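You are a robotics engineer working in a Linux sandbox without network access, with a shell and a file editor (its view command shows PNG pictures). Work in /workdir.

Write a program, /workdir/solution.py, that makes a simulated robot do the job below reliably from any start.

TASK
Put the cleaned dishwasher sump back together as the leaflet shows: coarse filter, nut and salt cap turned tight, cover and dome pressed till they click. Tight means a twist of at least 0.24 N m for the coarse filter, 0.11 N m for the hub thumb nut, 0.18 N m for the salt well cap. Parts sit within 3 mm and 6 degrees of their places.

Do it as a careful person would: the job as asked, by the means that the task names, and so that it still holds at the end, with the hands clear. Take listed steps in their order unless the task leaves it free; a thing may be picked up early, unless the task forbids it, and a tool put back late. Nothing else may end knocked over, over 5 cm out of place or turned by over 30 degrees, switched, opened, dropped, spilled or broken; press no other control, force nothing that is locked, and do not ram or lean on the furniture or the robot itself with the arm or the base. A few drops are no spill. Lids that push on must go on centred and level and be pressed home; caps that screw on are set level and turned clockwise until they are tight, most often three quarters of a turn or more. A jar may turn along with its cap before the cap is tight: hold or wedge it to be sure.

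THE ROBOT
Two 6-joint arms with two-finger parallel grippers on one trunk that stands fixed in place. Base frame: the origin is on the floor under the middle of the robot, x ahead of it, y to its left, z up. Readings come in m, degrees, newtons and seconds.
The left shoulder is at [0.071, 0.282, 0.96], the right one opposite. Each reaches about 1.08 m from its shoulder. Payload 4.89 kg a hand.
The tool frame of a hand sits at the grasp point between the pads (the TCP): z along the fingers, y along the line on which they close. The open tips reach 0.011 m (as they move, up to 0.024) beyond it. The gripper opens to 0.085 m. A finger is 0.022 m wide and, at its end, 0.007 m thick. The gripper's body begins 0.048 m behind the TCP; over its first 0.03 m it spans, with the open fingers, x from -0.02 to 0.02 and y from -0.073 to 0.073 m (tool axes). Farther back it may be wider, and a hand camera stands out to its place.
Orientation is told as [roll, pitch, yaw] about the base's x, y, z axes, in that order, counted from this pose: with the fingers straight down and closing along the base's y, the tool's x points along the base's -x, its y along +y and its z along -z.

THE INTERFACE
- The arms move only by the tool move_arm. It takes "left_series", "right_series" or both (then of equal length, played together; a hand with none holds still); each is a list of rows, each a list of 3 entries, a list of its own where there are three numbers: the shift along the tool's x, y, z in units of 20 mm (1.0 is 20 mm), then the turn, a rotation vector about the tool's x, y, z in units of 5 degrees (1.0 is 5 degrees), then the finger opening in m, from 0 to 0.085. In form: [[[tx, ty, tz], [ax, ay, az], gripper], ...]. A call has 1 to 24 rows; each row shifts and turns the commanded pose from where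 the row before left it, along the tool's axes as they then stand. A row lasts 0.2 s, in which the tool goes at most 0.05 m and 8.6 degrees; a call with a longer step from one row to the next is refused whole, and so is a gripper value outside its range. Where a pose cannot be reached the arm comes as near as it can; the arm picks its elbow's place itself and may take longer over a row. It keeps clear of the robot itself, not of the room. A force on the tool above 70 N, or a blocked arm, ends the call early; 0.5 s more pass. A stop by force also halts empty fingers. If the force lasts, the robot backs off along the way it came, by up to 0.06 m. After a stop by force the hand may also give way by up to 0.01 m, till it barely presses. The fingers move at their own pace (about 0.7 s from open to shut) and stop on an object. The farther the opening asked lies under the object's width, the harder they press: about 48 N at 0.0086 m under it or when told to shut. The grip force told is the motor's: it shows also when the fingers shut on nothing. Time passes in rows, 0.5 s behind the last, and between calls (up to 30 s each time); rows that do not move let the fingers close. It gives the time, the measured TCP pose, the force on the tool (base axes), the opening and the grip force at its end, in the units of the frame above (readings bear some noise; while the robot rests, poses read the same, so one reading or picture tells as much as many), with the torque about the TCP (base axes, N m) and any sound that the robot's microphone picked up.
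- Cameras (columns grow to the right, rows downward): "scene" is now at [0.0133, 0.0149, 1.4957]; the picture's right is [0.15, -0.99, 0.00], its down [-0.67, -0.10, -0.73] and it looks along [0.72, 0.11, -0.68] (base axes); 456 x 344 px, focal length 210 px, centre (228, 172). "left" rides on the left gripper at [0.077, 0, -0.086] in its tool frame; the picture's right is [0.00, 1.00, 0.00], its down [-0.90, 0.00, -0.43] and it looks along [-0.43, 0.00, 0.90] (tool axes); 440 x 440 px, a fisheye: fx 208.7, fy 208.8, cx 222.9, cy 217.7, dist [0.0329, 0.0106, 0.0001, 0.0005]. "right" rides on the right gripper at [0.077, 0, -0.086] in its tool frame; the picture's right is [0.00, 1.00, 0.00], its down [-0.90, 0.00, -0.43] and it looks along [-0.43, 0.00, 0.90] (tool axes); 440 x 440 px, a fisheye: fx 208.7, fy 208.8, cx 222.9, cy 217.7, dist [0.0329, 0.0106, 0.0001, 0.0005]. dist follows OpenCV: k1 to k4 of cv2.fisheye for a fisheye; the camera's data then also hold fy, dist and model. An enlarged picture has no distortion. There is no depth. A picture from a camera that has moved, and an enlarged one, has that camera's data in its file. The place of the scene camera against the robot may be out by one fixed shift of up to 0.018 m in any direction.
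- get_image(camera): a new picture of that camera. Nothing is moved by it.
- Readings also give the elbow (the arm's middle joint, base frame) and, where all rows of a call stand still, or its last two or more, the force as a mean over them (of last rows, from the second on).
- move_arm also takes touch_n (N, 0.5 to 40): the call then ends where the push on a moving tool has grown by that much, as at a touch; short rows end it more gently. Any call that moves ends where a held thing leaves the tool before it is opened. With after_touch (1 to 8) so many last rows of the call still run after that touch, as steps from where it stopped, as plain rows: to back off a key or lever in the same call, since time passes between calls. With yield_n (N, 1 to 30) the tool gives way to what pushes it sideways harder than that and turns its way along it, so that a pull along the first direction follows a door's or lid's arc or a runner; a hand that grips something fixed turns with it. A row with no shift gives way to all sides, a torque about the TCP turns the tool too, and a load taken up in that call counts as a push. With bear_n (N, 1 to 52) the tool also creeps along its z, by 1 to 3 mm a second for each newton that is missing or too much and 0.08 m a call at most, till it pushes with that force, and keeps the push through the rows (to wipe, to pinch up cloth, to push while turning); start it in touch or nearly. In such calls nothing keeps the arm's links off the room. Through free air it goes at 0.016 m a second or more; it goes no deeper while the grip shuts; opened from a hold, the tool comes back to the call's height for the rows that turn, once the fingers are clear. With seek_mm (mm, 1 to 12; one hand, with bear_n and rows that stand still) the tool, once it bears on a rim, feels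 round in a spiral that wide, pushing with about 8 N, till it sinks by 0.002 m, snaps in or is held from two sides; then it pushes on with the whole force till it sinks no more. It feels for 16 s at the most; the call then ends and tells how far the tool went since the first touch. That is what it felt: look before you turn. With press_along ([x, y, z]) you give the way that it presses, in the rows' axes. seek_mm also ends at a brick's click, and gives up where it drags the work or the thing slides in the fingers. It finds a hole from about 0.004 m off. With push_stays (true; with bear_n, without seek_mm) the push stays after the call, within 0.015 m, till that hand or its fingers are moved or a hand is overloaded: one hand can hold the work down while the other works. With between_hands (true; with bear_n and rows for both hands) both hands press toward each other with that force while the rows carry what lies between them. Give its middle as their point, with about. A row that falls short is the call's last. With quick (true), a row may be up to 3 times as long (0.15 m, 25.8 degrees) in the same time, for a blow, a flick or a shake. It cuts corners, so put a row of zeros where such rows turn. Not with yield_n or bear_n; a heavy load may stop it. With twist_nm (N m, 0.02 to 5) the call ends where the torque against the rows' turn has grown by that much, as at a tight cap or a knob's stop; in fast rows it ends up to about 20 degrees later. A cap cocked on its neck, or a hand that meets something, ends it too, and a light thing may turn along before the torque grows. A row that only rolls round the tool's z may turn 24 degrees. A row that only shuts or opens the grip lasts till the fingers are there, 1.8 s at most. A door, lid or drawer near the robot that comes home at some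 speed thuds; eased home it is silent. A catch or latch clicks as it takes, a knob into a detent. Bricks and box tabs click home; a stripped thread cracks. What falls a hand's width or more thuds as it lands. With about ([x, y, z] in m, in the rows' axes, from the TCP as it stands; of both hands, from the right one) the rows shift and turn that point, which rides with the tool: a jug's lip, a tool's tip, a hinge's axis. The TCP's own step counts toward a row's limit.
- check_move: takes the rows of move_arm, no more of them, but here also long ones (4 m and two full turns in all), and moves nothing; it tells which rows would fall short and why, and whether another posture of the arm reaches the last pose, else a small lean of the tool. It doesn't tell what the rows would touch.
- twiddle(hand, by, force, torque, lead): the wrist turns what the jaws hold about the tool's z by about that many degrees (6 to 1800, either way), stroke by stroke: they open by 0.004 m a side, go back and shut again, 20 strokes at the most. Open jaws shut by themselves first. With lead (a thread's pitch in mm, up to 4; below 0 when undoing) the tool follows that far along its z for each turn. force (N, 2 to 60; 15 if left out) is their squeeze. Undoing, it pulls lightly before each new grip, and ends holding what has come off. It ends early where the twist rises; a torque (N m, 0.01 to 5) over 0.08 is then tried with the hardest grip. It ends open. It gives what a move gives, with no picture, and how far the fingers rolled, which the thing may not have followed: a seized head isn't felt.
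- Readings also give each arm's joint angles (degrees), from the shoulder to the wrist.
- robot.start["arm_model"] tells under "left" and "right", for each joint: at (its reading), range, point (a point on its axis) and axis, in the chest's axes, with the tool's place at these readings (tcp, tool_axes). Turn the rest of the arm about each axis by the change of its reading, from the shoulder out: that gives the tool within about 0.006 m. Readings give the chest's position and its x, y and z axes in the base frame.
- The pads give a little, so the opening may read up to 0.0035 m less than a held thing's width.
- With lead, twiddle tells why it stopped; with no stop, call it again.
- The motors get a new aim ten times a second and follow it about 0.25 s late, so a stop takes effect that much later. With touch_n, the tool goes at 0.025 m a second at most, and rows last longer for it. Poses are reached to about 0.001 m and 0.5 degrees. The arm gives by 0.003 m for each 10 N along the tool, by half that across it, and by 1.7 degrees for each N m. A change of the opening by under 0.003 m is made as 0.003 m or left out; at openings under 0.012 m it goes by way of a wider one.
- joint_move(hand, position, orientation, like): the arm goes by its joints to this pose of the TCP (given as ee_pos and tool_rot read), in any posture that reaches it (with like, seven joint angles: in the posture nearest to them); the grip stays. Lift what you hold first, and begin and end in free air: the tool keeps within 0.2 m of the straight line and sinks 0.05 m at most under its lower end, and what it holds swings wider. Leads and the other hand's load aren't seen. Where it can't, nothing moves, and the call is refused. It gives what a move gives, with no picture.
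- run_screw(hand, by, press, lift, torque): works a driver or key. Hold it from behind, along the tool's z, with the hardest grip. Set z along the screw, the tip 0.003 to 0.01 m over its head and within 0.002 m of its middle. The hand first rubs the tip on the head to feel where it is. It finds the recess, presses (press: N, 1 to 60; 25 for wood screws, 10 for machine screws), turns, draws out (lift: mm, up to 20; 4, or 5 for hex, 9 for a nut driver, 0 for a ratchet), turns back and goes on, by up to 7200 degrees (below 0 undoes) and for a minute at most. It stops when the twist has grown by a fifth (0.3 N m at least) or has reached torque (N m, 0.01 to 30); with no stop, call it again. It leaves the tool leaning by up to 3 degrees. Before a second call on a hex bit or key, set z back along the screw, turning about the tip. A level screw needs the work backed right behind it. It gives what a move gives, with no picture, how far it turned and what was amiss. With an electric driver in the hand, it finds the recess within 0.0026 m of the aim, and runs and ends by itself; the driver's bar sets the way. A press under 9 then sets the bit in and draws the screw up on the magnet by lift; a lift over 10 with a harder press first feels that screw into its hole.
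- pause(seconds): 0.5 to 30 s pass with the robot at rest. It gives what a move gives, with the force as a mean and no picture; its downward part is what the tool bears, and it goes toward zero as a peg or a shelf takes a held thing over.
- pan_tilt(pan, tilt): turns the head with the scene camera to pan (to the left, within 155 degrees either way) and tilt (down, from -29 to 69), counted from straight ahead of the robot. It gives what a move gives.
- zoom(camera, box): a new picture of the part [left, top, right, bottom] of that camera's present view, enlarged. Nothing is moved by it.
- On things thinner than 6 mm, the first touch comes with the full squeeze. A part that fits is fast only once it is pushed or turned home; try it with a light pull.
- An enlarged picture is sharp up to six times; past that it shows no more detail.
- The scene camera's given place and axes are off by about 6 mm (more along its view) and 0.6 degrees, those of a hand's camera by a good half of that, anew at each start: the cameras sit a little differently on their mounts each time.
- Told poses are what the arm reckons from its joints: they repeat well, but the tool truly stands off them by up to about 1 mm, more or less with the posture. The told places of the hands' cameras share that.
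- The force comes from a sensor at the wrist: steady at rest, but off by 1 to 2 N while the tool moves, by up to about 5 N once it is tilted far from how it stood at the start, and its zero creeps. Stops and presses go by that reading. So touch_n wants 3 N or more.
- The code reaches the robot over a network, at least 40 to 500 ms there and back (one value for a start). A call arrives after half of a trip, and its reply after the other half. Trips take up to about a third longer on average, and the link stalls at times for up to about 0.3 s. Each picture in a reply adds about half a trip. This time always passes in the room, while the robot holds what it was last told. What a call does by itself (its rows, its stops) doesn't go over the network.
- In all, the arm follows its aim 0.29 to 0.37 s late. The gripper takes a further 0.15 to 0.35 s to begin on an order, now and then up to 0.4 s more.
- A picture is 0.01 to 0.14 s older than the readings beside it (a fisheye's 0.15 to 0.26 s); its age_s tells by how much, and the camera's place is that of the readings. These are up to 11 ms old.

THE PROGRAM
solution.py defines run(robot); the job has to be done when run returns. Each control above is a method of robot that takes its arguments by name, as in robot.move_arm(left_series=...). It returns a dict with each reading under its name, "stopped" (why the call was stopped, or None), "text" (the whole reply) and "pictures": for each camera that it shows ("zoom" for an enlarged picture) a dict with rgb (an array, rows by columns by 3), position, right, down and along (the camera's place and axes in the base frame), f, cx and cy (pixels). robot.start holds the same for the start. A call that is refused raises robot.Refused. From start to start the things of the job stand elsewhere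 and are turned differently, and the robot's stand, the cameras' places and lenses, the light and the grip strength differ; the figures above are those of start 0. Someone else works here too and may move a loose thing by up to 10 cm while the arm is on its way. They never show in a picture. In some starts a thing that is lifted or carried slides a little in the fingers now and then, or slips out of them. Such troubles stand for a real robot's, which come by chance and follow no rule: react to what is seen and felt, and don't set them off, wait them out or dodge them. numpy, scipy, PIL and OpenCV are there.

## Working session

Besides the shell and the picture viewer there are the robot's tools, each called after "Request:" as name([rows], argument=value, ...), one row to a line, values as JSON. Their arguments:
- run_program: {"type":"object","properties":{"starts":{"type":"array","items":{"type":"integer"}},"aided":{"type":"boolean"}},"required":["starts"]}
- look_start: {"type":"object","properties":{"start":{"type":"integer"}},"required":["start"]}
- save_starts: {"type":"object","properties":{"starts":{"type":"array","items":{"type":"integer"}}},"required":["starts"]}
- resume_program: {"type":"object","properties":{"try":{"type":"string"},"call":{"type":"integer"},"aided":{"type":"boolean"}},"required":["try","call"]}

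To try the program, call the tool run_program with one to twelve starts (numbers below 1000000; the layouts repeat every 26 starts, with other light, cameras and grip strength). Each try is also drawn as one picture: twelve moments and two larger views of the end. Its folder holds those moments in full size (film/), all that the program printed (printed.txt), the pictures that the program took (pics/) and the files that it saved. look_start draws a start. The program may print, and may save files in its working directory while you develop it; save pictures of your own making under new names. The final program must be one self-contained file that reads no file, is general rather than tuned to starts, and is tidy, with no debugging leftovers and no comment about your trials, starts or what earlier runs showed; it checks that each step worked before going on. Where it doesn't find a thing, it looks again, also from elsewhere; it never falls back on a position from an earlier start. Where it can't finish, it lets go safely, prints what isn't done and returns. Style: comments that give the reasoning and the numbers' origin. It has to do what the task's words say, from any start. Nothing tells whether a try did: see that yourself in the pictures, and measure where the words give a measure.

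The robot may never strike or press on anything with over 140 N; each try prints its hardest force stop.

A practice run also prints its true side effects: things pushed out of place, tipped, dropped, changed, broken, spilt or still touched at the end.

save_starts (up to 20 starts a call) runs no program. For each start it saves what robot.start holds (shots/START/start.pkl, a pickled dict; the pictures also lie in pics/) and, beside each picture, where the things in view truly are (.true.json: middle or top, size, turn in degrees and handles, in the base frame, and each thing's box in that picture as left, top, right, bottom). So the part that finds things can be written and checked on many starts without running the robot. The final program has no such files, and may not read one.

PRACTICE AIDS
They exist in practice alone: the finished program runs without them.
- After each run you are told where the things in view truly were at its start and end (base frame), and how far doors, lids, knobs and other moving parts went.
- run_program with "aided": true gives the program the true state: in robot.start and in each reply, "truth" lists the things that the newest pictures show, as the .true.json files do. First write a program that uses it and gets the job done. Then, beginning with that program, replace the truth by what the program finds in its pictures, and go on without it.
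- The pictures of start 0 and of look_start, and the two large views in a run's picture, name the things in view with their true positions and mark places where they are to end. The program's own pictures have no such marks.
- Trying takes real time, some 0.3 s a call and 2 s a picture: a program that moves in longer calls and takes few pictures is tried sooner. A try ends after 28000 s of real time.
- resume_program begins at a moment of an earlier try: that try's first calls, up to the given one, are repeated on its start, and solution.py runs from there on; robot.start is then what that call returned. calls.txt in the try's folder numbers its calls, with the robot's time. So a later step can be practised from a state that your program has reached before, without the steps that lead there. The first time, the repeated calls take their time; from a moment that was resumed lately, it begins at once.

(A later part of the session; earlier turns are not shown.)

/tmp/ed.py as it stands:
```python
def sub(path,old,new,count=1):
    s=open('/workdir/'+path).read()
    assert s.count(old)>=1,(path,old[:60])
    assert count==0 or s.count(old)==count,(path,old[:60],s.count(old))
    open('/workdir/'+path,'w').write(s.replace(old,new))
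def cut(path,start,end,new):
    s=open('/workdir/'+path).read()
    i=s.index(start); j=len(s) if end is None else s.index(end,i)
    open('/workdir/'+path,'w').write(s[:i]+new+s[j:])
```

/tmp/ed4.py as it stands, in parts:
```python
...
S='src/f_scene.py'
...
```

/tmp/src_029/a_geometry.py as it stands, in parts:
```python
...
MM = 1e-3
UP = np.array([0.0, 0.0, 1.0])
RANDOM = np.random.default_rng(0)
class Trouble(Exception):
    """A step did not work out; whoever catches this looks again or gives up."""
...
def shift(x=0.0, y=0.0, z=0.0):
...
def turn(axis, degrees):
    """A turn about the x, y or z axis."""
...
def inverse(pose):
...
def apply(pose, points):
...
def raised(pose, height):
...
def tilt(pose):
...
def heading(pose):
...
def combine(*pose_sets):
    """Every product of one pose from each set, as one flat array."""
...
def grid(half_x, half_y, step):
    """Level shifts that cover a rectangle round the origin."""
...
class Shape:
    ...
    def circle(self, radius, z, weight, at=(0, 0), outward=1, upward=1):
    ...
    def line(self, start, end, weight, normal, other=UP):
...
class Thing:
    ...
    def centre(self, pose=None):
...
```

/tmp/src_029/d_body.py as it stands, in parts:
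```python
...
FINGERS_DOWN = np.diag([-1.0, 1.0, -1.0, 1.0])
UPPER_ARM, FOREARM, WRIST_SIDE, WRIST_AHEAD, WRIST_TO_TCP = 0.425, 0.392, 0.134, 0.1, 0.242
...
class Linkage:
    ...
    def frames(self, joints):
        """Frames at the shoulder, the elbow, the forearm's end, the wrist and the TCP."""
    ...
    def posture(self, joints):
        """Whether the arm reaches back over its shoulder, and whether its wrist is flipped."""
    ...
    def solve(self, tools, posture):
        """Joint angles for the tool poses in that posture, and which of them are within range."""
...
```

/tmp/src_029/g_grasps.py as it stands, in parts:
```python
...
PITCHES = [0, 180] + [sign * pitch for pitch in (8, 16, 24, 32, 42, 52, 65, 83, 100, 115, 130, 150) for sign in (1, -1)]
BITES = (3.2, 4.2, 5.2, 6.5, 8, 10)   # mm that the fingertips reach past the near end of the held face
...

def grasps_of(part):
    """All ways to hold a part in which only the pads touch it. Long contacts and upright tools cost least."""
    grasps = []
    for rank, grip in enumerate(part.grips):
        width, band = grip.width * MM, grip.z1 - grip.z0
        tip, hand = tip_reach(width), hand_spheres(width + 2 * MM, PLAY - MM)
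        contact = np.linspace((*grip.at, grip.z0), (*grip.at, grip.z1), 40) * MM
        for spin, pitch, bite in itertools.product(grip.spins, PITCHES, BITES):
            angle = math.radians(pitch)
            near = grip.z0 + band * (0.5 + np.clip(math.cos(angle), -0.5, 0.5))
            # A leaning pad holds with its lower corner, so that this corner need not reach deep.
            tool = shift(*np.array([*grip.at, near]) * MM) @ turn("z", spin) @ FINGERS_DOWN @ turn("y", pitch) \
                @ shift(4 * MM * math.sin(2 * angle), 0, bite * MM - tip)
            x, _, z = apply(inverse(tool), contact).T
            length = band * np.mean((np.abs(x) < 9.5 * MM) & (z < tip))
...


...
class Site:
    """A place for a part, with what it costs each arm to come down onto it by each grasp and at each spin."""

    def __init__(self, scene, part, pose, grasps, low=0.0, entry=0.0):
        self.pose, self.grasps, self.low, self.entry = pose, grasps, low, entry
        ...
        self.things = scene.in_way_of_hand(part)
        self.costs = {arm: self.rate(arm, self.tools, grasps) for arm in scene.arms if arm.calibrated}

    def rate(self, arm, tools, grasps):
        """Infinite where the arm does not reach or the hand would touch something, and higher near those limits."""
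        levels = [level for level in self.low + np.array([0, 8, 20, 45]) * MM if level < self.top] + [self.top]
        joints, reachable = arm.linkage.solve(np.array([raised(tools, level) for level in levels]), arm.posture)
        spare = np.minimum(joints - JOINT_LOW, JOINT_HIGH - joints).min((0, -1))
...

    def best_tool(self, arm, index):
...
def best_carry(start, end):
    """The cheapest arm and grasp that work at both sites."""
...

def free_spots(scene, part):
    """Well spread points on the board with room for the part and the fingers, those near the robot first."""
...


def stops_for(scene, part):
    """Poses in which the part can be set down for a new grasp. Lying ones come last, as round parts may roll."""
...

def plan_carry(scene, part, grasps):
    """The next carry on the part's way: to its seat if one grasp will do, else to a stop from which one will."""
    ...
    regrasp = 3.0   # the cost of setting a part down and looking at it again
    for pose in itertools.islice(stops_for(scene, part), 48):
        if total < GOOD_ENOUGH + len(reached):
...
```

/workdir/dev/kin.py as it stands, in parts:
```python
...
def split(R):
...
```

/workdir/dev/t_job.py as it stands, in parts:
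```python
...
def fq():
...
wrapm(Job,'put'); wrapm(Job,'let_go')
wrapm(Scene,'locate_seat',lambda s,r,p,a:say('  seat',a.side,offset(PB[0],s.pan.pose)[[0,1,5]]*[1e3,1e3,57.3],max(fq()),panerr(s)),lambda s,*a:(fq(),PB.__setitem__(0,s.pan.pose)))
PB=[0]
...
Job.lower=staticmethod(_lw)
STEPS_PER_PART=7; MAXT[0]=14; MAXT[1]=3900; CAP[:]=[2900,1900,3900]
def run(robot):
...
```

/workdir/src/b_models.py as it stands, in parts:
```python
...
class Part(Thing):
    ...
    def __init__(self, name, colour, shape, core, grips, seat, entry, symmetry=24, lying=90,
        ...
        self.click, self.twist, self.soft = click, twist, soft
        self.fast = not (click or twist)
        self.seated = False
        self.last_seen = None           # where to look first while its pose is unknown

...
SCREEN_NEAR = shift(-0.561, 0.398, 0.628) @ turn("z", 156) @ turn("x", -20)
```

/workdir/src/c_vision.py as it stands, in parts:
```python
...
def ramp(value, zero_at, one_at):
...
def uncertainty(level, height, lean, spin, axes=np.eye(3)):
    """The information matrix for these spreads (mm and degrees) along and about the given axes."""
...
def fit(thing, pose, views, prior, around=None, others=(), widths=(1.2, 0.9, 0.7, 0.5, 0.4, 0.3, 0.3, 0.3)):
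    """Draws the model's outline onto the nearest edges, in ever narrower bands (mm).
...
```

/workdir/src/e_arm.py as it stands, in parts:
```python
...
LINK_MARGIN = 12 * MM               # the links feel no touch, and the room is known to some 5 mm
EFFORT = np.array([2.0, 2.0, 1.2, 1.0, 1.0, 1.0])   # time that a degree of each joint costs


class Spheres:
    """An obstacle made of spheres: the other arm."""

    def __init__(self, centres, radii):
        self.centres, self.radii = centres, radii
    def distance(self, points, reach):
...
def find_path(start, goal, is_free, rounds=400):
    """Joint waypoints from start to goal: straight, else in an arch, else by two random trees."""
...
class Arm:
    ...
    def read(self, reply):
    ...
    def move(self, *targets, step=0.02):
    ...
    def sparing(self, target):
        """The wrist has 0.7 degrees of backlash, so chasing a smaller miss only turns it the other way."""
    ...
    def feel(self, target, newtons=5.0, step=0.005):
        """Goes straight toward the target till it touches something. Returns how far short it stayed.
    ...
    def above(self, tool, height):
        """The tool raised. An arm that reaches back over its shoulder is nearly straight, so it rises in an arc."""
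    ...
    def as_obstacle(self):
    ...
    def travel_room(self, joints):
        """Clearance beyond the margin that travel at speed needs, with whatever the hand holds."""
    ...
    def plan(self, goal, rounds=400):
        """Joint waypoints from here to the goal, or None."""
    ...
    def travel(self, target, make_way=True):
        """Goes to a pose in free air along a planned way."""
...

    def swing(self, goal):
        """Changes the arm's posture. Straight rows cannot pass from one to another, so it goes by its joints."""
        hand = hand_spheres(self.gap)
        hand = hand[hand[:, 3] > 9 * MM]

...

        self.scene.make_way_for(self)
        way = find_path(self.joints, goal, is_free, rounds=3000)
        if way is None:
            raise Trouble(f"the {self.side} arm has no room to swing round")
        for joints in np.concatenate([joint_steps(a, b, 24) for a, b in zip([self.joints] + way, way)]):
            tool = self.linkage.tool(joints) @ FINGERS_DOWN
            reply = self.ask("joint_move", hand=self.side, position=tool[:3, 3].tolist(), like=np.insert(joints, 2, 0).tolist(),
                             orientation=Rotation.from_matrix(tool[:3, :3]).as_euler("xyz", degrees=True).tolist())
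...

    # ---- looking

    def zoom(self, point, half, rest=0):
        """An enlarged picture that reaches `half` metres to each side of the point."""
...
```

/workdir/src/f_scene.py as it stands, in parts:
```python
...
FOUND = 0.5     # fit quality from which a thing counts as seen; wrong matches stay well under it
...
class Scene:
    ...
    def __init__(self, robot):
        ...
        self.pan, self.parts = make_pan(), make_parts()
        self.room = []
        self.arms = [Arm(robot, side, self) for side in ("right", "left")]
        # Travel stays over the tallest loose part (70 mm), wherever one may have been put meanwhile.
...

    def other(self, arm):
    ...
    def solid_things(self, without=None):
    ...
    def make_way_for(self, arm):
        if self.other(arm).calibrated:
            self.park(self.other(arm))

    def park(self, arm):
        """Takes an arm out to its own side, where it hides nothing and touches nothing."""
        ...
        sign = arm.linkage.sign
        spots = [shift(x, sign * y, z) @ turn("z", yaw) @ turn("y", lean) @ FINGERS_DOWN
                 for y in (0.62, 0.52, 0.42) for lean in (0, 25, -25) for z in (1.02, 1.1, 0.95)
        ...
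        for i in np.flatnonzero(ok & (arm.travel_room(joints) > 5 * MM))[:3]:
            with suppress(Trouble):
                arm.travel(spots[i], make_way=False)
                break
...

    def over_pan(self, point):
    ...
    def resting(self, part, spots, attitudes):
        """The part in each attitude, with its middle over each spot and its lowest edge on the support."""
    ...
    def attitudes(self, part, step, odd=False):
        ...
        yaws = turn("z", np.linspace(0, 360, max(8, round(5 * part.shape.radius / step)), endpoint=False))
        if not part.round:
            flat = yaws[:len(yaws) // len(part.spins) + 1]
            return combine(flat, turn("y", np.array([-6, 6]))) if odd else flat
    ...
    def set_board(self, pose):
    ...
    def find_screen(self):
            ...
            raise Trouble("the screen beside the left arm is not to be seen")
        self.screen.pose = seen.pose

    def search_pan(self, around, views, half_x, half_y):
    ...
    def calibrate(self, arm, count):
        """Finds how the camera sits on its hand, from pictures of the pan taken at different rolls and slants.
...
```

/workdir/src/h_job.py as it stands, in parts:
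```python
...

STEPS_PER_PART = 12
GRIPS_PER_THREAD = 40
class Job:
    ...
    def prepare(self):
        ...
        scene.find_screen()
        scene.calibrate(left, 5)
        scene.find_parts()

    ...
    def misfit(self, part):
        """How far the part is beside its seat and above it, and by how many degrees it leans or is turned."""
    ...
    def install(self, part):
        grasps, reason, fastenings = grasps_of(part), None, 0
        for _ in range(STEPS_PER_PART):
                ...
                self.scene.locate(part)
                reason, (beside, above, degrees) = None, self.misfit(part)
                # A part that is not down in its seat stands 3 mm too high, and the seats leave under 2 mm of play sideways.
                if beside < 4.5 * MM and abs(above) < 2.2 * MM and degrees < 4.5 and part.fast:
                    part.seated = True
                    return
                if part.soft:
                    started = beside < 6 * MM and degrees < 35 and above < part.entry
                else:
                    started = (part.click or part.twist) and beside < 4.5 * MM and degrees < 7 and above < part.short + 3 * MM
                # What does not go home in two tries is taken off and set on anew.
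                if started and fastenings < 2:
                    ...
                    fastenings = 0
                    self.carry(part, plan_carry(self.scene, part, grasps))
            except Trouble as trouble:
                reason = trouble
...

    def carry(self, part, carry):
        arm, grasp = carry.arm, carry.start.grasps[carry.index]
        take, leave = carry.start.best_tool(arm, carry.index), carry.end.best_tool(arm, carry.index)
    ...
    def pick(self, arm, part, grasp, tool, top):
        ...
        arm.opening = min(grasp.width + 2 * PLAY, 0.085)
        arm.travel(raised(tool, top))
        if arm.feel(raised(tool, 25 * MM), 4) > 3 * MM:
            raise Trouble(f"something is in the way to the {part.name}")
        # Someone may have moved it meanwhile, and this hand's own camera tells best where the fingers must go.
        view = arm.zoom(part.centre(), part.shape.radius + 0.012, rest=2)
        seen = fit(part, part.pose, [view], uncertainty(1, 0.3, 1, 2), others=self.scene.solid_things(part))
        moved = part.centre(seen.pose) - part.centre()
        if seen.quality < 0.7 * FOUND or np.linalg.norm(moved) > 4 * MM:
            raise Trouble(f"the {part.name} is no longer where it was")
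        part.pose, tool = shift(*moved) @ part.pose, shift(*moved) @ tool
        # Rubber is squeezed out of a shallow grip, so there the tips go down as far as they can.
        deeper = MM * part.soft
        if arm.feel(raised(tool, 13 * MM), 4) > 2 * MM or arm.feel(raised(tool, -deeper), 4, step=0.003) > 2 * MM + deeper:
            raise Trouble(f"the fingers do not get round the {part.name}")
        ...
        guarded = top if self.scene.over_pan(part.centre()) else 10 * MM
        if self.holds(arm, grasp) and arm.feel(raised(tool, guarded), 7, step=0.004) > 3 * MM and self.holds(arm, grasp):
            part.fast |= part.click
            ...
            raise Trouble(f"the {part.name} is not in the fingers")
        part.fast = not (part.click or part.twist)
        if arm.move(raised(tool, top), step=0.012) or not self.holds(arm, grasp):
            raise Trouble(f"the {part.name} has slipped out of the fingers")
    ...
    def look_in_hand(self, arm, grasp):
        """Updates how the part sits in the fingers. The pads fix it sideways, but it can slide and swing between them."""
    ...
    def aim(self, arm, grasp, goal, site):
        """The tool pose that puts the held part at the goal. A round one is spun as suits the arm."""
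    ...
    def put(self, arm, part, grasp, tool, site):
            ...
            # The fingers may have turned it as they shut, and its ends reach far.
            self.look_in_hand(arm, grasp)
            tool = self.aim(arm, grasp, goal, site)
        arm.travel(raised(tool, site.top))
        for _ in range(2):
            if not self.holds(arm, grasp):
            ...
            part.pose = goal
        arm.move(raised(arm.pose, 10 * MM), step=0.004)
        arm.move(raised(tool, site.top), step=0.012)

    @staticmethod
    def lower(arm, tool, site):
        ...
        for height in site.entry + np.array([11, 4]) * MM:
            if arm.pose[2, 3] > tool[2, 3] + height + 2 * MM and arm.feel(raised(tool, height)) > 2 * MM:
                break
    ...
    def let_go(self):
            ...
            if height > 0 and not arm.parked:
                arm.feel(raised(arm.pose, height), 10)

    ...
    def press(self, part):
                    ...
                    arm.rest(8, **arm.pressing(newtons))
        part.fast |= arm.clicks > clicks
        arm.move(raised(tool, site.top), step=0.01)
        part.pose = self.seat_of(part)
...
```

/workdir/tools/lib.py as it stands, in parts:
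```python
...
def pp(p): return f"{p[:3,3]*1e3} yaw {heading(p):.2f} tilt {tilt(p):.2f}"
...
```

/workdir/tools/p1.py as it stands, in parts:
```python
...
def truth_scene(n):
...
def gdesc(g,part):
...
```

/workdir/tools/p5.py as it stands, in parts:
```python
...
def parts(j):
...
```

```bash
cd /workdir; cat > /tmp/e.py <<'E'
exec(open('/workdir/tools/ed.py').read())
sub('src/e_arm.py','''EFFORT = np.array([2.0, 2.0, 1.2, 1.0, 1.0, 1.0])   # time that a degree of each joint costs
''','''EFFORT = np.array([2.0, 2.0, 1.2, 1.0, 1.0, 1.0])   # time that a degree of each joint costs
# Joint angles by which the left arm gets round under the screen: it folds, turns its elbow
# inward, lays it forward, unfolds, and flips its wrist. The models leave it 5 cm all the way.
ROUND_THE_SCREEN = [(-25, -32, 140, 105, 20, -20), (-97, -39, 140, 85, 20, -20), (-100, -80, 135, 30, 20, -20),
                    (-103, -86, 112, -10, 20, -20), (-150, -80, 50, 0, 20, -20)]
ELBOW_DOWN = (-155, -78, 45, 147, -90, 0)
''')
sub('src/e_arm.py','''    def swing(self, goal):
        """Changes the arm's posture. Straight rows cannot pass from one to another, so it goes by its joints."""
''','''    def swing(self, goal):
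        """Goes to these joint angles by its joints; straight rows cannot pass from one posture to another."""
''')
sub('src/e_arm.py','''        way = find_path(self.joints, goal, is_free, rounds=3000)
''','''        way = find_path(self.joints, np.array(goal, float), is_free)
''')
sub('src/e_arm.py','''            tool = self.linkage.tool(joints) @ FINGERS_DOWN
            reply =''','''            *_, wrist, tool = self.linkage.frames(joints)
            # With a straight wrist, or the wrist over the shoulder, a pose does not tell the joint angles.
            if abs(joints[4]) < 12 or np.linalg.norm(wrist[:2, 3] - self.linkage.shoulder[:2]) < WRIST_SIDE + 5 * MM:
                continue
            tool = tool @ FINGERS_DOWN
            reply =''')
sub('src/e_arm.py','''    # ---- looking
''','''    def turn_elbow_down(self):
        """Where the screen bars the elbow from coming forward upright, the arm can still reach out under it."""
        if self.posture != (True, True):
            for goal in ROUND_THE_SCREEN * (not self.posture[0]) + [ELBOW_DOWN]:
                self.swing(goal)

    # ---- looking
''')
sub('src/f_scene.py','''        if self.other(arm).calibrated:
            self.park(self.other(arm))
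''','''        if self.screen_known:
            self.park(self.other(arm))
''')
sub('src/f_scene.py','''        self.room = []
''','''        self.room, self.screen_known = [], False
''')
sub('src/f_scene.py','''        self.screen.pose = seen.pose
''','''        self.screen.pose, self.screen_known = seen.pose, True

    def comes_forward(self, arm):
        """Whether the arm gets over the pan with its elbow up. Where the robot stands close to the screen, it does not."""
        goal, _ = arm.linkage.solve(shift(*self.pan.pose[:2, 3] - [0.1, 0], 1.0) @ FINGERS_DOWN, (False, False))
        self.make_way_for(arm)
        return arm.posture == (False, False) and (arm.joints[1] > 0 or arm.plan(goal, rounds=100) is not None)
''')
cut('src/f_scene.py','''        spots = [shift(x, sign * y, z)''','''            with suppress(Trouble):
                arm.travel(spots[i]''','''        if arm.posture[0]:
            # With its elbow down it raises its forearm instead.
            spots = [arm.linkage.tool(np.array([aside, lift, bend, lift + bend + 180 * arm.posture[1], *arm.joints[4:]]))
                     for bend in (75, 60, 45) for aside in (-164, -155, -145) for lift in (-78, -86)]
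        else:
            spots = [shift(x, sign * y, z) @ turn("y", lean) @ FINGERS_DOWN for y in (0.62, 0.52, 0.42)
                     for lean in (0, 25, -25) for z in (1.02, 1.1, 0.95) for x in (0.6, 0.7, 0.8, 0.9, 0.5)] * arm.calibrated
        spots = np.reshape(spots + [arm.pose], (-1, 4, 4))
        joints, ok = arm.linkage.solve(spots, arm.posture)
        for i in np.flatnonzero((ok & (arm.travel_room(joints) > 5 * MM))[:-1])[:3]:
''')
sub('src/g_grasps.py','def grasps_of(part):','def grasps_of(part, pitches=PITCHES):')
sub('src/g_grasps.py','itertools.product(grip.spins, PITCHES, BITES)','itertools.product(grip.spins, pitches, BITES)')
sub('src/g_grasps.py','def __init__(self, scene, part, pose, grasps, low=0.0, entry=0.0):','def __init__(self, scene, part, pose, grasps, low=0.0, entry=0.0, arm=None):')
sub('src/g_grasps.py','''        self.costs = {arm: self.rate(arm, self.tools, grasps) for arm in scene.arms if arm.calibrated}
''','''        arms = [arm] if arm else [arm for arm in scene.arms if arm.calibrated]
        # An arm with its elbow down cannot draw back far.
        self.things += [other.as_obstacle() for other in scene.arms if other.posture[0] and other not in arms]
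        self.costs = {arm: self.rate(arm, self.tools, grasps) for arm in arms}
''')
sub('src/g_grasps.py','np.array([raised(tools, level) for level in levels])','np.array([arm.above(tools, level) for level in levels])')
s=open('/workdir/src/g_grasps.py').read()
s+='''

def plan_fetch(scene, part, arm):
    """A carry by which the arm with its elbow down brings a part well within the other's reach.

    That arm is nearly straight when its hand is low, so the tool's lean alone sets how far out it reaches.
    """
    grasps = grasps_of(part, np.arange(-180, 180, 1.5))
    usable = np.isfinite(Site(scene, part, part.pose, grasps, arm=arm).costs[arm].min(1))
    grasps, carries = list(itertools.compress(grasps, usable)), []
    if grasps:
        start = Site(scene, part, part.pose, grasps, arm=arm)
        for pose in stops_for(scene, part):
            away = np.linalg.norm((part.centre(pose) - scene.other(arm).linkage.shoulder)[:2])
            carry = best_carry(start, Site(scene, part, pose, grasps, arm=arm))
            # The other arm reaches 1.07 m at the most, and 0.9 m with its fingers straight down.
            carry.cost += 3 * ramp(away, 0.9, 1.0) + tilt(pose) / 45 if away < 1.0 else np.inf
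            carries.append(carry)
    if not any(np.isfinite(carry.cost) for carry in carries):
        raise Trouble(f"neither arm reaches the {part.name}")
    return min(carries, key=lambda carry: carry.cost)
'''
open('/workdir/src/g_grasps.py','w').write(s)
sub('src/h_job.py','''        scene.calibrate(left, 5)
''','''        if scene.comes_forward(left):
            scene.calibrate(left, 5)
''')
sub('src/h_job.py','''                    self.carry(part, plan_carry(self.scene, part, grasps))
''','''                    self.carry(part, self.next_carry(part, grasps))
''')
sub('src/h_job.py','''    def carry(self, part, carry):
''','''    def next_carry(self, part, grasps):
        left = self.scene.arms[1]
        try:
            return plan_carry(self.scene, part, grasps)
        except Trouble:
            if left.calibrated or self.scene.over_pan(part.centre()):
                raise
            left.turn_elbow_down()
            return plan_fetch(self.scene, part, left)

    def carry(self, part, carry):
''')
sub('src/h_job.py','''        arm.travel(raised(tool, top))
        if arm.feel(raised(tool, 25 * MM), 4) > 3 * MM:
            raise Trouble(f"something is in the way to the {part.name}")
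        # Someone may have moved it meanwhile, and this hand's own camera tells best where the fingers must go.
        view = arm.zoom(part.centre(), part.shape.radius + 0.012, rest=2)
        seen = fit(part, part.pose, [view], uncertainty(1, 0.3, 1, 2), others=self.scene.solid_things(part))
        moved = part.centre(seen.pose) - part.centre()
        if seen.quality < 0.7 * FOUND or np.linalg.norm(moved) > 4 * MM:
            raise Trouble(f"the {part.name} is no longer where it was")
        part.pose, tool = shift(*moved) @ part.pose, shift(*moved) @ tool
''','''        arm.travel(arm.above(tool, top))
        if arm.feel(arm.above(tool, 25 * MM), 4) > 3 * MM:
            raise Trouble(f"something is in the way to the {part.name}")
        if arm.calibrated:
            # Someone may have moved it meanwhile, and this hand's own camera tells best where the fingers must go.
            view = arm.zoom(part.centre(), part.shape.radius + 0.012, rest=2)
            seen = fit(part, part.pose, [view], uncertainty(1, 0.3, 1, 2), others=self.scene.solid_things(part))
            moved = part.centre(seen.pose) - part.centre()
            if seen.quality < 0.7 * FOUND or np.linalg.norm(moved) > 4 * MM:
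                raise Trouble(f"the {part.name} is no longer where it was")
            part.pose, tool = shift(*moved) @ part.pose, shift(*moved) @ tool
''')
sub('src/h_job.py','arm.feel(raised(tool, 13 * MM), 4) > 2 * MM or arm.feel(raised(tool, -deeper)','arm.feel(arm.above(tool, 13 * MM), 4) > 2 * MM or arm.feel(raised(tool, -deeper)')
sub('src/h_job.py','arm.feel(raised(tool, guarded), 7','arm.feel(arm.above(tool, guarded), 7')
sub('src/h_job.py','if arm.move(raised(tool, top), step=0.012) or','if arm.move(arm.above(tool, top), step=0.012) or')
sub('src/h_job.py','''        if not part.round:
            # The fingers may''','''        if not part.round and arm.calibrated:
            # The fingers may''')
sub('src/h_job.py','''        arm.travel(raised(tool, site.top))
        for _ in range(2):''','''        arm.travel(arm.above(tool, site.top))
        for _ in range(2):''')
sub('src/h_job.py','''            self.look_in_hand(arm, grasp)
            tool = self.aim(arm, grasp, goal, site)
            arm.move(arm.sparing(raised(tool, site.top)))
''','''            if arm.calibrated:
                self.look_in_hand(arm, grasp)
                tool = self.aim(arm, grasp, goal, site)
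                arm.move(arm.sparing(raised(tool, site.top)))
''')
sub('src/h_job.py','''        arm.move(raised(arm.pose, 10 * MM), step=0.004)
        arm.move(raised(tool, site.top), step=0.012)
''','''        arm.move(arm.above(arm.pose, 10 * MM), step=0.004)
        arm.move(arm.above(tool, site.top), step=0.012)
''')
sub('src/h_job.py','and arm.feel(raised(tool, height)) > 2 * MM','and arm.feel(arm.above(tool, height)) > 2 * MM')
sub('src/h_job.py','arm.feel(raised(arm.pose, height), 10)','arm.feel(arm.above(arm.pose, height), 10)')
E
python /tmp/e.py; cat > tools/p4.py <<'E'
src=open('/workdir/tools/p1.py').read().split("if __name__")[0]; exec(src)
for n,stand in ((6,None),(2,None),(2,(.82,-.07)),(2,(.87,-.12)),(2,(.87,-.02))):
    sc=truth_scene(n); left=sc.arms[1]; left.calibrated=False
    if stand: b=shift(*stand,.749); sc.screen.pose=b@SCREEN_NEAR; sc.set_board(b)
    sc.make_way_for=lambda a:None
    r=sc.arms[0]; r.pose=shift(.6,-.62,1.02)@FINGERS_DOWN; r.joints=r.linkage.solve(r.pose,r.posture)[0]
    W=[]
    def ask(c,**k):
        W.append(k['like']); left.joints=np.delete(k['like'],2); left.posture=left.linkage.posture(left.joints); left.pose=left.linkage.tool(left.joints); return {'stopped':None}
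    left.ask=ask; left.read=lambda r:None
    t=time.time(); print(n,stand,'forward',sc.comes_forward(left),f'{time.time()-t:.0f}s')
    def trav(tool,**k): 
        g=left.linkage.solve(tool,left.posture)[0]; print('  park',g,tool[:3,3],left.plan(g) is not None)
    left.travel=trav
    sc.park(left)
    t=time.time()
    try: left.turn_elbow_down()
    except Trouble as e: print(e)
    print(f'{time.time()-t:.0f}s',len(W),left.posture); left.parked=False; sc.park(left)
    if stand is None:
        for p in sc.parts:
            if p.pose is not None and p.centre()[1]>0.1:
                t=time.time()
                try: c=plan_fetch(sc,p,left); print('  ',p.name,p.centre(),f'{c.cost:.1f}',len(c.start.grasps),gdesc(c.start.grasps[c.index],p),pp(c.end.pose),left.linkage.solve(c.start.best_tool(left,c.index),left.posture)[0],f'{time.time()-t:.0f}s')
                except Trouble as e: print('  ',e,p.centre())
E
timeout 560 python tools/p4.py
```

```text
6 None forward False 0s
  park [-164.   -78.    75.    -3.    90.  -148.6] [0.42 0.46 1.2 ] True
0s 7 (True, True)
  park [-164.  -78.   75.  177.  -90.    0.] [0.61 0.4  1.2 ] True
   neither arm reaches the check valve [0.63 0.35 0.76]
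   neither arm reaches the pump cover [0.83 0.21 0.76]
   neither arm reaches the sump sieve [0.82 0.36 0.76]
   fine filter [0.68 0.25 0.78] 8.4 31 pitch 62 w51 c3.3 tipz 63.9 [670. 160. 749.] yaw 0.00 tilt 0.00 [-155.82  -93.69   17.44  164.94  -98.06    4.41] 1s
   coarse filter [0.95 0.26 0.77] 9.0 50 pitch 96 w52 c3.5 tipz 52.7 [ 794.46 -235.54  768.95] yaw -135.00 tilt 83.00 [-163.59  -93.2    16.91  106.37 -102.73   78.12] 1s
2 None forward False 3s
0s 23 (True, True)
  park [-164.  -78.   75.  177.  -90.    0.] [0.61 0.4  1.2 ] True
   check valve [0.79 0.3  0.76] 10.4 43 pitch 48 w11 c3.3 tipz 17.3 [750. 300. 749.] yaw 0.00 tilt 0.00 [-154.48  -92.8    14.03  146.97  -73.49  -15.48] 1s
   neither arm reaches the pump cover [0.68 0.3  0.76]
   neither arm reaches the sump sieve [0.83 0.2  0.76]
   fine filter [0.74 0.18 0.78] 7.3 106 pitch 44 w51 c3.2 tipz 62.9 [720. 180. 749.] yaw 0.00 tilt 0.00 [-146.1   -91.86   20.27  150.91  -79.67  -11.07] 2s
   coarse filter [0.97 0.21 0.77] 8.5 22 pitch 91 w52 c3.3 tipz 53.5 [ 720.   -265.41  768.95] yaw -90.00 tilt 83.00 [-158.06  -92.98   14.36   94.56  -84.9    36.64] 1s
2 (0.82, -0.07) forward False 3s
1s 24 (True, True)
  park [-164.  -78.   75.  177.  -90.    0.] [0.61 0.4  1.2 ] True
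2 (0.87, -0.12) forward False 2s
2s 26 (True, True)
  park [-164.  -78.   75.  177.  -90.    0.] [0.61 0.4  1.2 ] True
2 (0.87, -0.02) forward False 1s
0s 23 (True, True)
  park [-164.  -78.   75.  177.  -90.    0.] [0.61 0.4  1.2 ] True
```

```bash
cd /workdir; cat > tools/p6.py <<'E'
src=open('/workdir/tools/p1.py').read().split("if __name__")[0]; exec(src)
for n in (6,2):
    sc=truth_scene(n); left=sc.arms[1]; left.calibrated=False
    left.joints=np.array(ELBOW_DOWN,float); left.posture=(True,True)
    for p in sc.parts:
        if p.pose is not None and p.centre()[1]>0.1:
            G=grasps_of(p,np.arange(-180,180,1.5)); S=Site(sc,p,p.pose,G,arm=left)
            j,ok=left.linkage.solve(S.tools,left.posture); j2,ok2=left.linkage.solve(left.above(S.tools,S.top),left.posture)
            print(n,p.name,len(G),'bottom',ok.sum(),'top',ok2.sum(),'both',(ok&ok2).sum(),'usable',np.isfinite(S.costs[left]).sum(),'stops',len(list(stops_for(sc,p))), 'bend bottom',np.ptp(j[ok][:,2]) if ok.any() else 0, j[ok][:,2].max() if ok.any() else 0, 'd',np.mean((j2-j)[ok&ok2][:,2]) if (ok&ok2).any() else 0)
E
timeout 560 python tools/p6.py
```

```text
6 check valve 642 bottom 0 top 0 both 0 usable 0 stops 8 bend bottom 0 0 d 0
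6 pump cover 1440 bottom 114 top 538 both 103 usable 66 stops 8 bend bottom 10.519677261359636 20.66085020099768 d -0.7171711291425488
6 sump sieve 2418 bottom 14 top 70 both 14 usable 14 stops 0 bend bottom 6.096369588384283 21.037534293678835 d -1.5476543815568946
6 fine filter 1408 bottom 43 top 309 both 42 usable 38 stops 5 bend bottom 8.19115804226588 18.220027038660824 d 0.8856792526688427
6 coarse filter 1440 bottom 66 top 294 both 62 usable 50 stops 54 bend bottom 8.609542782665601 18.84107588265138 d 0.18780146589774926
2 check valve 642 bottom 66 top 315 both 60 usable 56 stops 8 bend bottom 9.88855923597837 20.31699716647415 d -0.5753514495405858
2 pump cover 1440 bottom 0 top 58 both 0 usable 0 stops 8 bend bottom 0 0 d 0
2 sump sieve 2418 bottom 22 top 94 both 18 usable 18 stops 2 bend bottom 9.376117190322141 20.864433530017024 d -2.058494121926014
2 fine filter 1408 bottom 201 top 767 both 153 usable 130 stops 5 bend bottom 16.903789067517934 27.17293632153704 d -3.5108486559845913
2 coarse filter 1440 bottom 22 top 168 both 22 usable 22 stops 36 bend bottom 4.670208511587937 14.679136566607575 d 2.5630605716687493
```

```bash
cd /workdir; cat > /tmp/e.py <<'E'
exec(open('/workdir/tools/ed.py').read())
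cut('src/g_grasps.py','def free_spots(','def plan_carry(','''def free_poses(scene, part):
    """Poses in which the part can be set down on the board, and the room round each. Lying ones come last."""
    yaws = turn("z", heading(scene.board.pose) + np.arange(0, 360 / (1 if part.round else len(part.spins)), 15))
    ways = [np.eye(4)[None] if part.round else yaws] + [combine(yaws, turn("y", part.lying or 0))] * (part.round and tilt(part.pose) > 45)
    spots, others = combine(scene.board.pose, grid(0.165, 0.36, 0.015))[:, :3, 3], scene.solid_things(part)
    spots = spots[np.min([thing.distance(spots + 4 * MM * UP, 0.02) for thing in others], 0) > 0.015]
    # Its outline, and the same drawn in toward its middle, so that nothing small is overlooked under it.
    outline = part.shape.edges[::len(part.shape.edges) // 40 + 1, 0] - part.shape.middle
    points = part.shape.middle + np.r_[0.35 * outline[::2], 0.7 * outline, outline]
    poses = np.concatenate([scene.resting(part, spots, attitudes) for attitudes in ways])
    base = apply(inverse(scene.board.pose) @ poses, points[:-len(outline)])[..., :2]
    poses = poses[np.all(np.abs(base) < scene.board.shape.high[:2], (1, 2))]
    room = np.min([thing.distance(apply(poses, points), 0.04).min(1, initial=0.04) for thing in others], 0)
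    return poses[room > 8 * MM], room[room > 8 * MM]


def stops_for(scene, part):
    """Well spread free poses, those near the robot and with room for the fingers first. Round parts may roll when lying."""
    poses, room = free_poses(scene, part)
    centres, lying = part.centre(poses), tilt(poses) > 45
    cost = centres[:, 0] + 0.3 * np.linalg.norm(centres - part.centre(), axis=1) - 3 * room
    probes = apply(poses, part.shape.middle + np.array([[0, 0, 0], [0.1, 0, 0], [0, 0, 0.1]]))
    for group, count in ((~lying, 10 if part.round else 40), (lying, 40)):
        for _ in range(count):
            if np.isfinite(cost[group]).any():
                i = np.where(group, cost, np.inf).argmin()
                cost[group & (np.linalg.norm(probes - probes[i], axis=2).max(1) < 0.075)] = np.inf
                yield poses[i]


''')
sub('src/g_grasps.py','for pose in itertools.islice(stops_for(scene, part), 48):','for pose in stops_for(scene, part):')
cut('src/g_grasps.py','''    if grasps:
        start = Site''',None,'''    poses, room = free_poses(scene, part)
    away, before = (np.linalg.norm((part.centre(pose) - scene.other(arm).linkage.shoulder)[..., :2], axis=-1)
                    for pose in (poses, part.pose))
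    # The other arm reaches 1.07 m at the most, and 0.9 m with its fingers straight down.
    costs = 5 * ramp(away, 0.9, 1.05) + tilt(poses) / 45 - 50 * room
    order = np.argsort(costs + RANDOM.normal(size=len(costs)))
    start = grasps and Site(scene, part, part.pose, grasps, arm=arm)
    for i in order[away[order] < min(before - 0.03, 1.05)][:1500] if grasps else ():
        carry = best_carry(start, Site(scene, part, poses[i], grasps, arm=arm))
        carry.cost += costs[i]
        carries += [carry] * bool(np.isfinite(carry.cost))
        if len(carries) == 20:
            break
    if not carries:
        raise Trouble(f"neither arm reaches the {part.name}")
    return min(carries, key=lambda carry: carry.cost)
''')
E
python /tmp/e.py; sed -i 's/^for n,stand in .*/for n,stand in ((6,None),(2,None)):/' tools/p4.py; timeout 560 python tools/p4.py; python tools/p1.py 0 1 8 | grep -e "->" -e layout -e "no grasp"
```

```text
6 None forward False 0s
  park [-164.   -78.    75.    -3.    90.  -148.6] [0.42 0.46 1.2 ] True
0s 7 (True, True)
  park [-164.  -78.   75.  177.  -90.    0.] [0.61 0.4  1.2 ] True
== layout 0Traceback (most recent call last):
  File "/workdir/tools/p4.py", line 24, in <module>
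    try: c=plan_fetch(sc,p,left); print('  ',p.name,p.centre(),f'{c.cost:.1f}',len(c.start.grasps),gdesc(c.start.grasps[c.index],p),pp(c.end.pose),left.linkage.solve(c.start.best_tool(left,c.index),left.posture)[0],f'{time.time()-t:.0f}s')
           ~~~~~~~~~~^^^^^^^^^^^
  File "<string>", line 1848, in plan_fetch
  File "<string>", line 1789, in free_poses
TypeError: can't multiply sequence by non-int of type 'numpy.bool'
Traceback (most recent call last):
  File "/workdir/tools/p1.py", line 23, in <module>
    try: c=plan_carry(sc,p,G)
           ~~~~~~~~~~^^^^^^^^
  File "<string>", line 1823, in plan_carry
  File "<string>", line 1804, in stops_for
  File "<string>", line 1789, in free_poses
TypeError: can't multiply sequence by non-int of type 'numpy.bool'
```

```bash
cd /workdir; cat > /tmp/e.py <<'E'
exec(open('/workdir/tools/ed.py').read())
sub('src/g_grasps.py','''    ways = [np.eye(4)[None] if part.round else yaws] + [combine(yaws, turn("y", part.lying or 0))] * (part.round and tilt(part.pose) > 45)
''','''    ways = [np.eye(4)[None] if part.round else yaws]
    if part.round and tilt(part.pose) > 45:
        ways.append(combine(yaws, turn("y", part.lying)))
''')
sub('src/g_grasps.py','and the room round each. Lying ones come last."""','and the room round each."""')
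E
python /tmp/e.py;  timeout 560 python tools/p4.py; python tools/p1.py 0 1 8 | grep -e "->" -e layout -e "no grasp"
```

```text
6 None forward False 0s
  park [-164.   -78.    75.    -3.    90.  -148.6] [0.42 0.46 1.2 ] True
0s 7 (True, True)
  park [-164.  -78.   75.  177.  -90.    0.] [0.61 0.4  1.2 ] True
   neither arm reaches the check valve [0.63 0.35 0.76]
   pump cover [0.83 0.21 0.76] 3.9 52 pitch 29 w39 c2.2 tipz 10.4 [ 745. -275.  749.] yaw 0.00 tilt 0.00 [-152.89  -91.73   15.18  130.91  -82.03  -14.94] 3s
   neither arm reaches the sump sieve [0.82 0.36 0.76]
   fine filter [0.68 0.25 0.78] 6.3 31 pitch 63 w51 c3.2 tipz 63.7 [670. 175. 749.] yaw 0.00 tilt 0.00 [-155.86  -91.33   11.7   163.08  -98.14    4.18] 1s
   coarse filter [0.95 0.26 0.77] 6.9 50 pitch 97 w52 c3.3 tipz 52.7 [ 730.04 -227.7   768.95] yaw -30.00 tilt 83.00 [-163.99  -92.35   14.76  105.49 -104.18 -102.37] 5s
2 None forward False 2s
0s 24 (True, True)
  park [-164.  -78.   75.  177.  -90.    0.] [0.61 0.4  1.2 ] True
   check valve [0.79 0.3  0.76] 5.3 43 pitch 39 w11 c2.9 tipz 18.4 [720.  95. 749.] yaw 0.00 tilt 0.00 [-160.56  -92.06   15.64  142.58  -90.9     1.12] 3s
   neither arm reaches the pump cover [0.68 0.3  0.76]
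   neither arm reaches the sump sieve [0.83 0.2  0.76]
   fine filter [0.74 0.18 0.78] 4.2 106 pitch 39 w51 c2.6 tipz 60.7 [720. 110. 749.] yaw 0.00 tilt 0.00 [-151.74  -92.06   21.68  148.25  -95.81    7.22] 4s
   coarse filter [0.97 0.21 0.77] 7.3 22 pitch 91 w52 c3.2 tipz 53.5 [ 710.54 -319.46  768.95] yaw 45.00 tilt 83.00 [-158.07  -93.05   14.21   94.35  -84.9    36.63] 5s
== layout 0
salt well cap  n156 6.8s r 1.8 pitch 24 w58 c1.4 tipz 10.1 -> [ 705. -200.  749.] yaw 0.00 tilt 0.00 | l 1.2 pitch 16 w58 c1.1 tipz 9.0
== layout 1
== layout 8
spray arm      n579 10.0s r 5.5 pitch 42 w40 c3.2 tipz 12.8 -> [655.   0. 749.] yaw 90.00 tilt 0.00 | l 1.2 pitch 8 w40 c0.9 tipz 5.3
```

```bash
cd /workdir; cat > tools/p6.py <<'E'
src=open('/workdir/tools/p1.py').read().split("if __name__")[0]; exec(src)
sc=truth_scene(6); left=sc.arms[1]; left.calibrated=False
left.joints=np.array(ELBOW_DOWN,float); left.posture=(True,True)
for p in sc.parts[:2]: p.pose=sc.pan.pose@p.seat; p.seated=True
p=sc.parts[2]; P,room=free_poses(sc,p)
im=np.full((600,1000,3),255,np.uint8)
def px(q): return (int(500-q[1]*1000),int(600-(q[0]-0.52)*1000))
for t in sc.solid_things()+[sc.board]:
    for q in apply(t.pose,t.shape.edges[:,0]): cv2.circle(im,px(q),1,(0,0,0),-1)
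for q in P: cv2.circle(im,px(q[:3,3]),2,(0,0,255),-1); cv2.line(im,px(q[:3,3]),px((q@shift(0.01))[:3,3]),(0,0,255))
for r in (1.0,1.05): cv2.circle(im,px([0.06,-0.42]),int(r*1000),(255,0,0))
for r in (0.7,0.8,0.9): cv2.circle(im,px([0.06,0.42]),int(r*1000),(0,150,0))
G=grasps_of(p,np.arange(-180,180,1.5)); S=Site(sc,p,p.pose,G,arm=left)
for i in np.flatnonzero(np.isfinite(S.costs[left][:,0])): print(gdesc(G[i],p),S.tools[i,0,:3,2])
print(len(P)); cv2.imwrite('/workdir/view/a.png',im)
try: c=plan_fetch(sc,p,left); print(c.cost,pp(c.end.pose))
except Trouble as e: print(e)
E
python tools/p6.py
```

```text
pitch 33 w11 c4.7 tipz 23.3 [-0.53 -0.1  -0.84]
pitch 33 w11 c3.5 tipz 22.5 [-0.53 -0.1  -0.84]
pitch 33 w11 c2.9 tipz 21.6 [-0.53 -0.1  -0.84]
pitch 33 w11 c2.5 tipz 20.5 [-0.53 -0.1  -0.84]
pitch 33 w11 c2.2 tipz 19.3 [-0.53 -0.1  -0.84]
pitch 33 w11 c2.0 tipz 17.6 [-0.53 -0.1  -0.84]
pitch 32 w11 c4.6 tipz 23.1 [-0.51 -0.1  -0.85]
pitch 32 w11 c4.6 tipz 23.1 [-0.51 -0.1  -0.85]
pitch 33 w11 c4.7 tipz 23.3 [-0.53 -0.1  -0.84]
pitch 33 w11 c3.5 tipz 22.5 [-0.53 -0.1  -0.84]
pitch 33 w11 c2.9 tipz 21.6 [-0.53 -0.1  -0.84]
pitch 33 w11 c2.5 tipz 20.5 [-0.53 -0.1  -0.84]
pitch 33 w11 c2.2 tipz 19.3 [-0.53 -0.1  -0.84]
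pitch 33 w11 c2.0 tipz 17.6 [-0.53 -0.1  -0.84]
802
6.806233013320956 [805. 250. 749.] yaw 90.00 tilt 0.00
```

View /workdir/view/a.png

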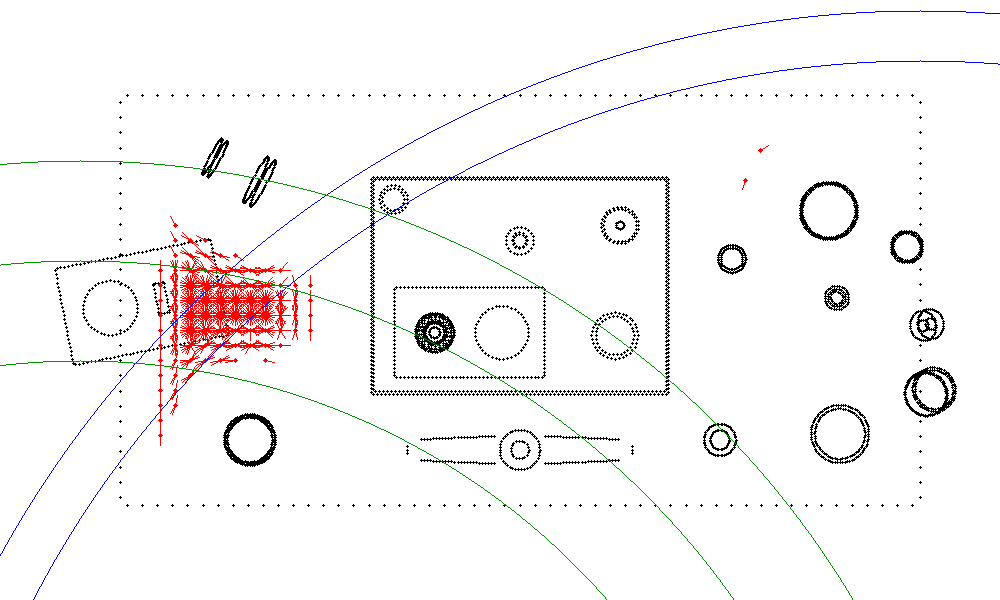

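```bash
cd /workdir; cat > /tmp/e.py <<'E'
exec(open('/workdir/tools/ed.py').read())
sub('src/b_models.py','''        self.fast = not (click or twist)
''','''        self.loose_fit = not (click or twist or soft)   # it only needs setting down
        self.fast = self.loose_fit
''')
sub('src/h_job.py','part.fast = not (part.click or part.twist)','part.fast = part.loose_fit')
sub('src/h_job.py','''        part.fast |= arm.clicks > clicks
        arm.move''','''        part.fast |= arm.pose[2, 3] < tool[2, 3] + 2 * MM if part.soft else arm.clicks > clicks
        arm.move''')
cut('src/h_job.py','''                reason, (beside, above, degrees) = None''','''                if part.soft:
                    started''','''                reason, (beside, above, degrees) = None, self.misfit(part)
                # A part that is not down stands 4 mm too high or leans, and the seats leave under 2 mm of play sideways.
                if part.fast and beside < 4.5 * MM and abs(above) < 3 * MM and degrees < 4.5:
                    part.seated = True
                    return
                # Pictures are now and then off by 3 mm, so a near miss is looked at again before anything is undone.
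                doubtful = not doubtful and part.fast and beside < 8 * MM and abs(above) < 6 * MM
                if doubtful:
                    continue
''')
sub('src/h_job.py','grasps, reason, fastenings = grasps_of(part), None, 0','grasps, reason, fastenings, doubtful = grasps_of(part), None, 0, False')
sub('src/h_job.py','STEPS_PER_PART = 12','STEPS_PER_PART = 16')
sub('dev/t_job.py','STEPS_PER_PART=7','STEPS_PER_PART=10')
sub('dev/t_job.py','max(fq()),panerr','max(fq(),default=0),panerr')
E
python /tmp/e.py; cat > tools/p7.py <<'E'
src=open('/workdir/tools/p1.py').read().split("if __name__")[0]; exec(src)
sc=truth_scene(3)
for p in sc.parts:
    if p.pose is None: p.pose=sc.board.pose@shift(-0.15,-0.3)
    G=grasps_of(p); ways=[]
    if p.name in('check valve','fine filter','coarse filter','feed pipe','float','float dome'): ways.append(p.lying)
    if not p.reversible: ways.append(180)
    home=p.centre()
    for w in ways:
      for where,spot in (('board',np.array([[0.72,0.28,0]])),('deck',apply(sc.pan.pose,np.array([[0.05,0.02,0]])))):
        if len(sys.argv)>1 and where!=sys.argv[1]: continue
        keep={q:q.pose for q in sc.parts}
        for q in sc.parts:
            if q is not p and q.pose is not None and not q.seated and np.linalg.norm(q.centre()[:2]-spot[0,:2])<0.1: q.pose=None
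        p.pose=sc.resting(p,spot,(turn('z',40)@turn('y',w))[None])[0]; out=[]; t0=time.time()
        for k in range(4):
            try: c=plan_carry(sc,p,G)
            except Trouble as e: out.append('NONE'); break
            out.append(f"{c.arm.side[0]}{c.cost:.0f} {gdesc(G[c.index],p).split(' w')[0]}"+('' if c.end.entry else f" ->t{tilt(c.end.pose):.0f}")); p.pose=c.end.pose
            if c.end.entry: break
        for q in keep: q.pose=keep[q]
        print(f"{p.name:14s} {w} {where} {time.time()-t0:.0f}s",' | '.join(out),flush=True)
    p.pose=sc.pan.pose@p.seat; p.seated=True
E
timeout 570 python tools/p7.py
```

```text
check valve    108 board 23s NONE
check valve    108 deck 22s NONE
check valve    180 board 19s NONE
check valve    180 deck 21s NONE
pump cover     180 board 25s l5 pitch 130 ->t90 | l3 pitch 24
pump cover     180 deck 32s l7 pitch 130 ->t90 | l3 pitch 24
sump sieve     180 board 10s NONE
sump sieve     180 deck 7s NONE
fine filter    90 board 5s l5 pitch 32
fine filter    90 deck 35s r3 pitch 100 ->t90 | l5 pitch 32
fine filter    180 board 32s l5 pitch 130 ->t90 | l5 pitch 24
fine filter    180 deck 30s r5 pitch 130 ->t90 | l5 pitch 32
coarse filter  83 board 6s l3 pitch 24
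coarse filter  83 deck 37s r3 pitch 100 ->t83 | l3 pitch 24
coarse filter  180 board 48s l8 pitch 150 ->t83 | l3 pitch 24
coarse filter  180 deck 50s l9 pitch 150 ->t83 | l3 pitch 24
feed pipe      90 board 4s l6 pitch 65
feed pipe      90 deck 36s r4 pitch 100 ->t90 | l6 pitch 65
feed pipe      180 board 36s NONE
feed pipe      180 deck 38s r7 pitch 115 ->t90 | l6 pitch 65
float          90 board 5s l7 pitch 52
float          90 deck 28s r3 pitch 100 ->t90 | l7 pitch 52
```

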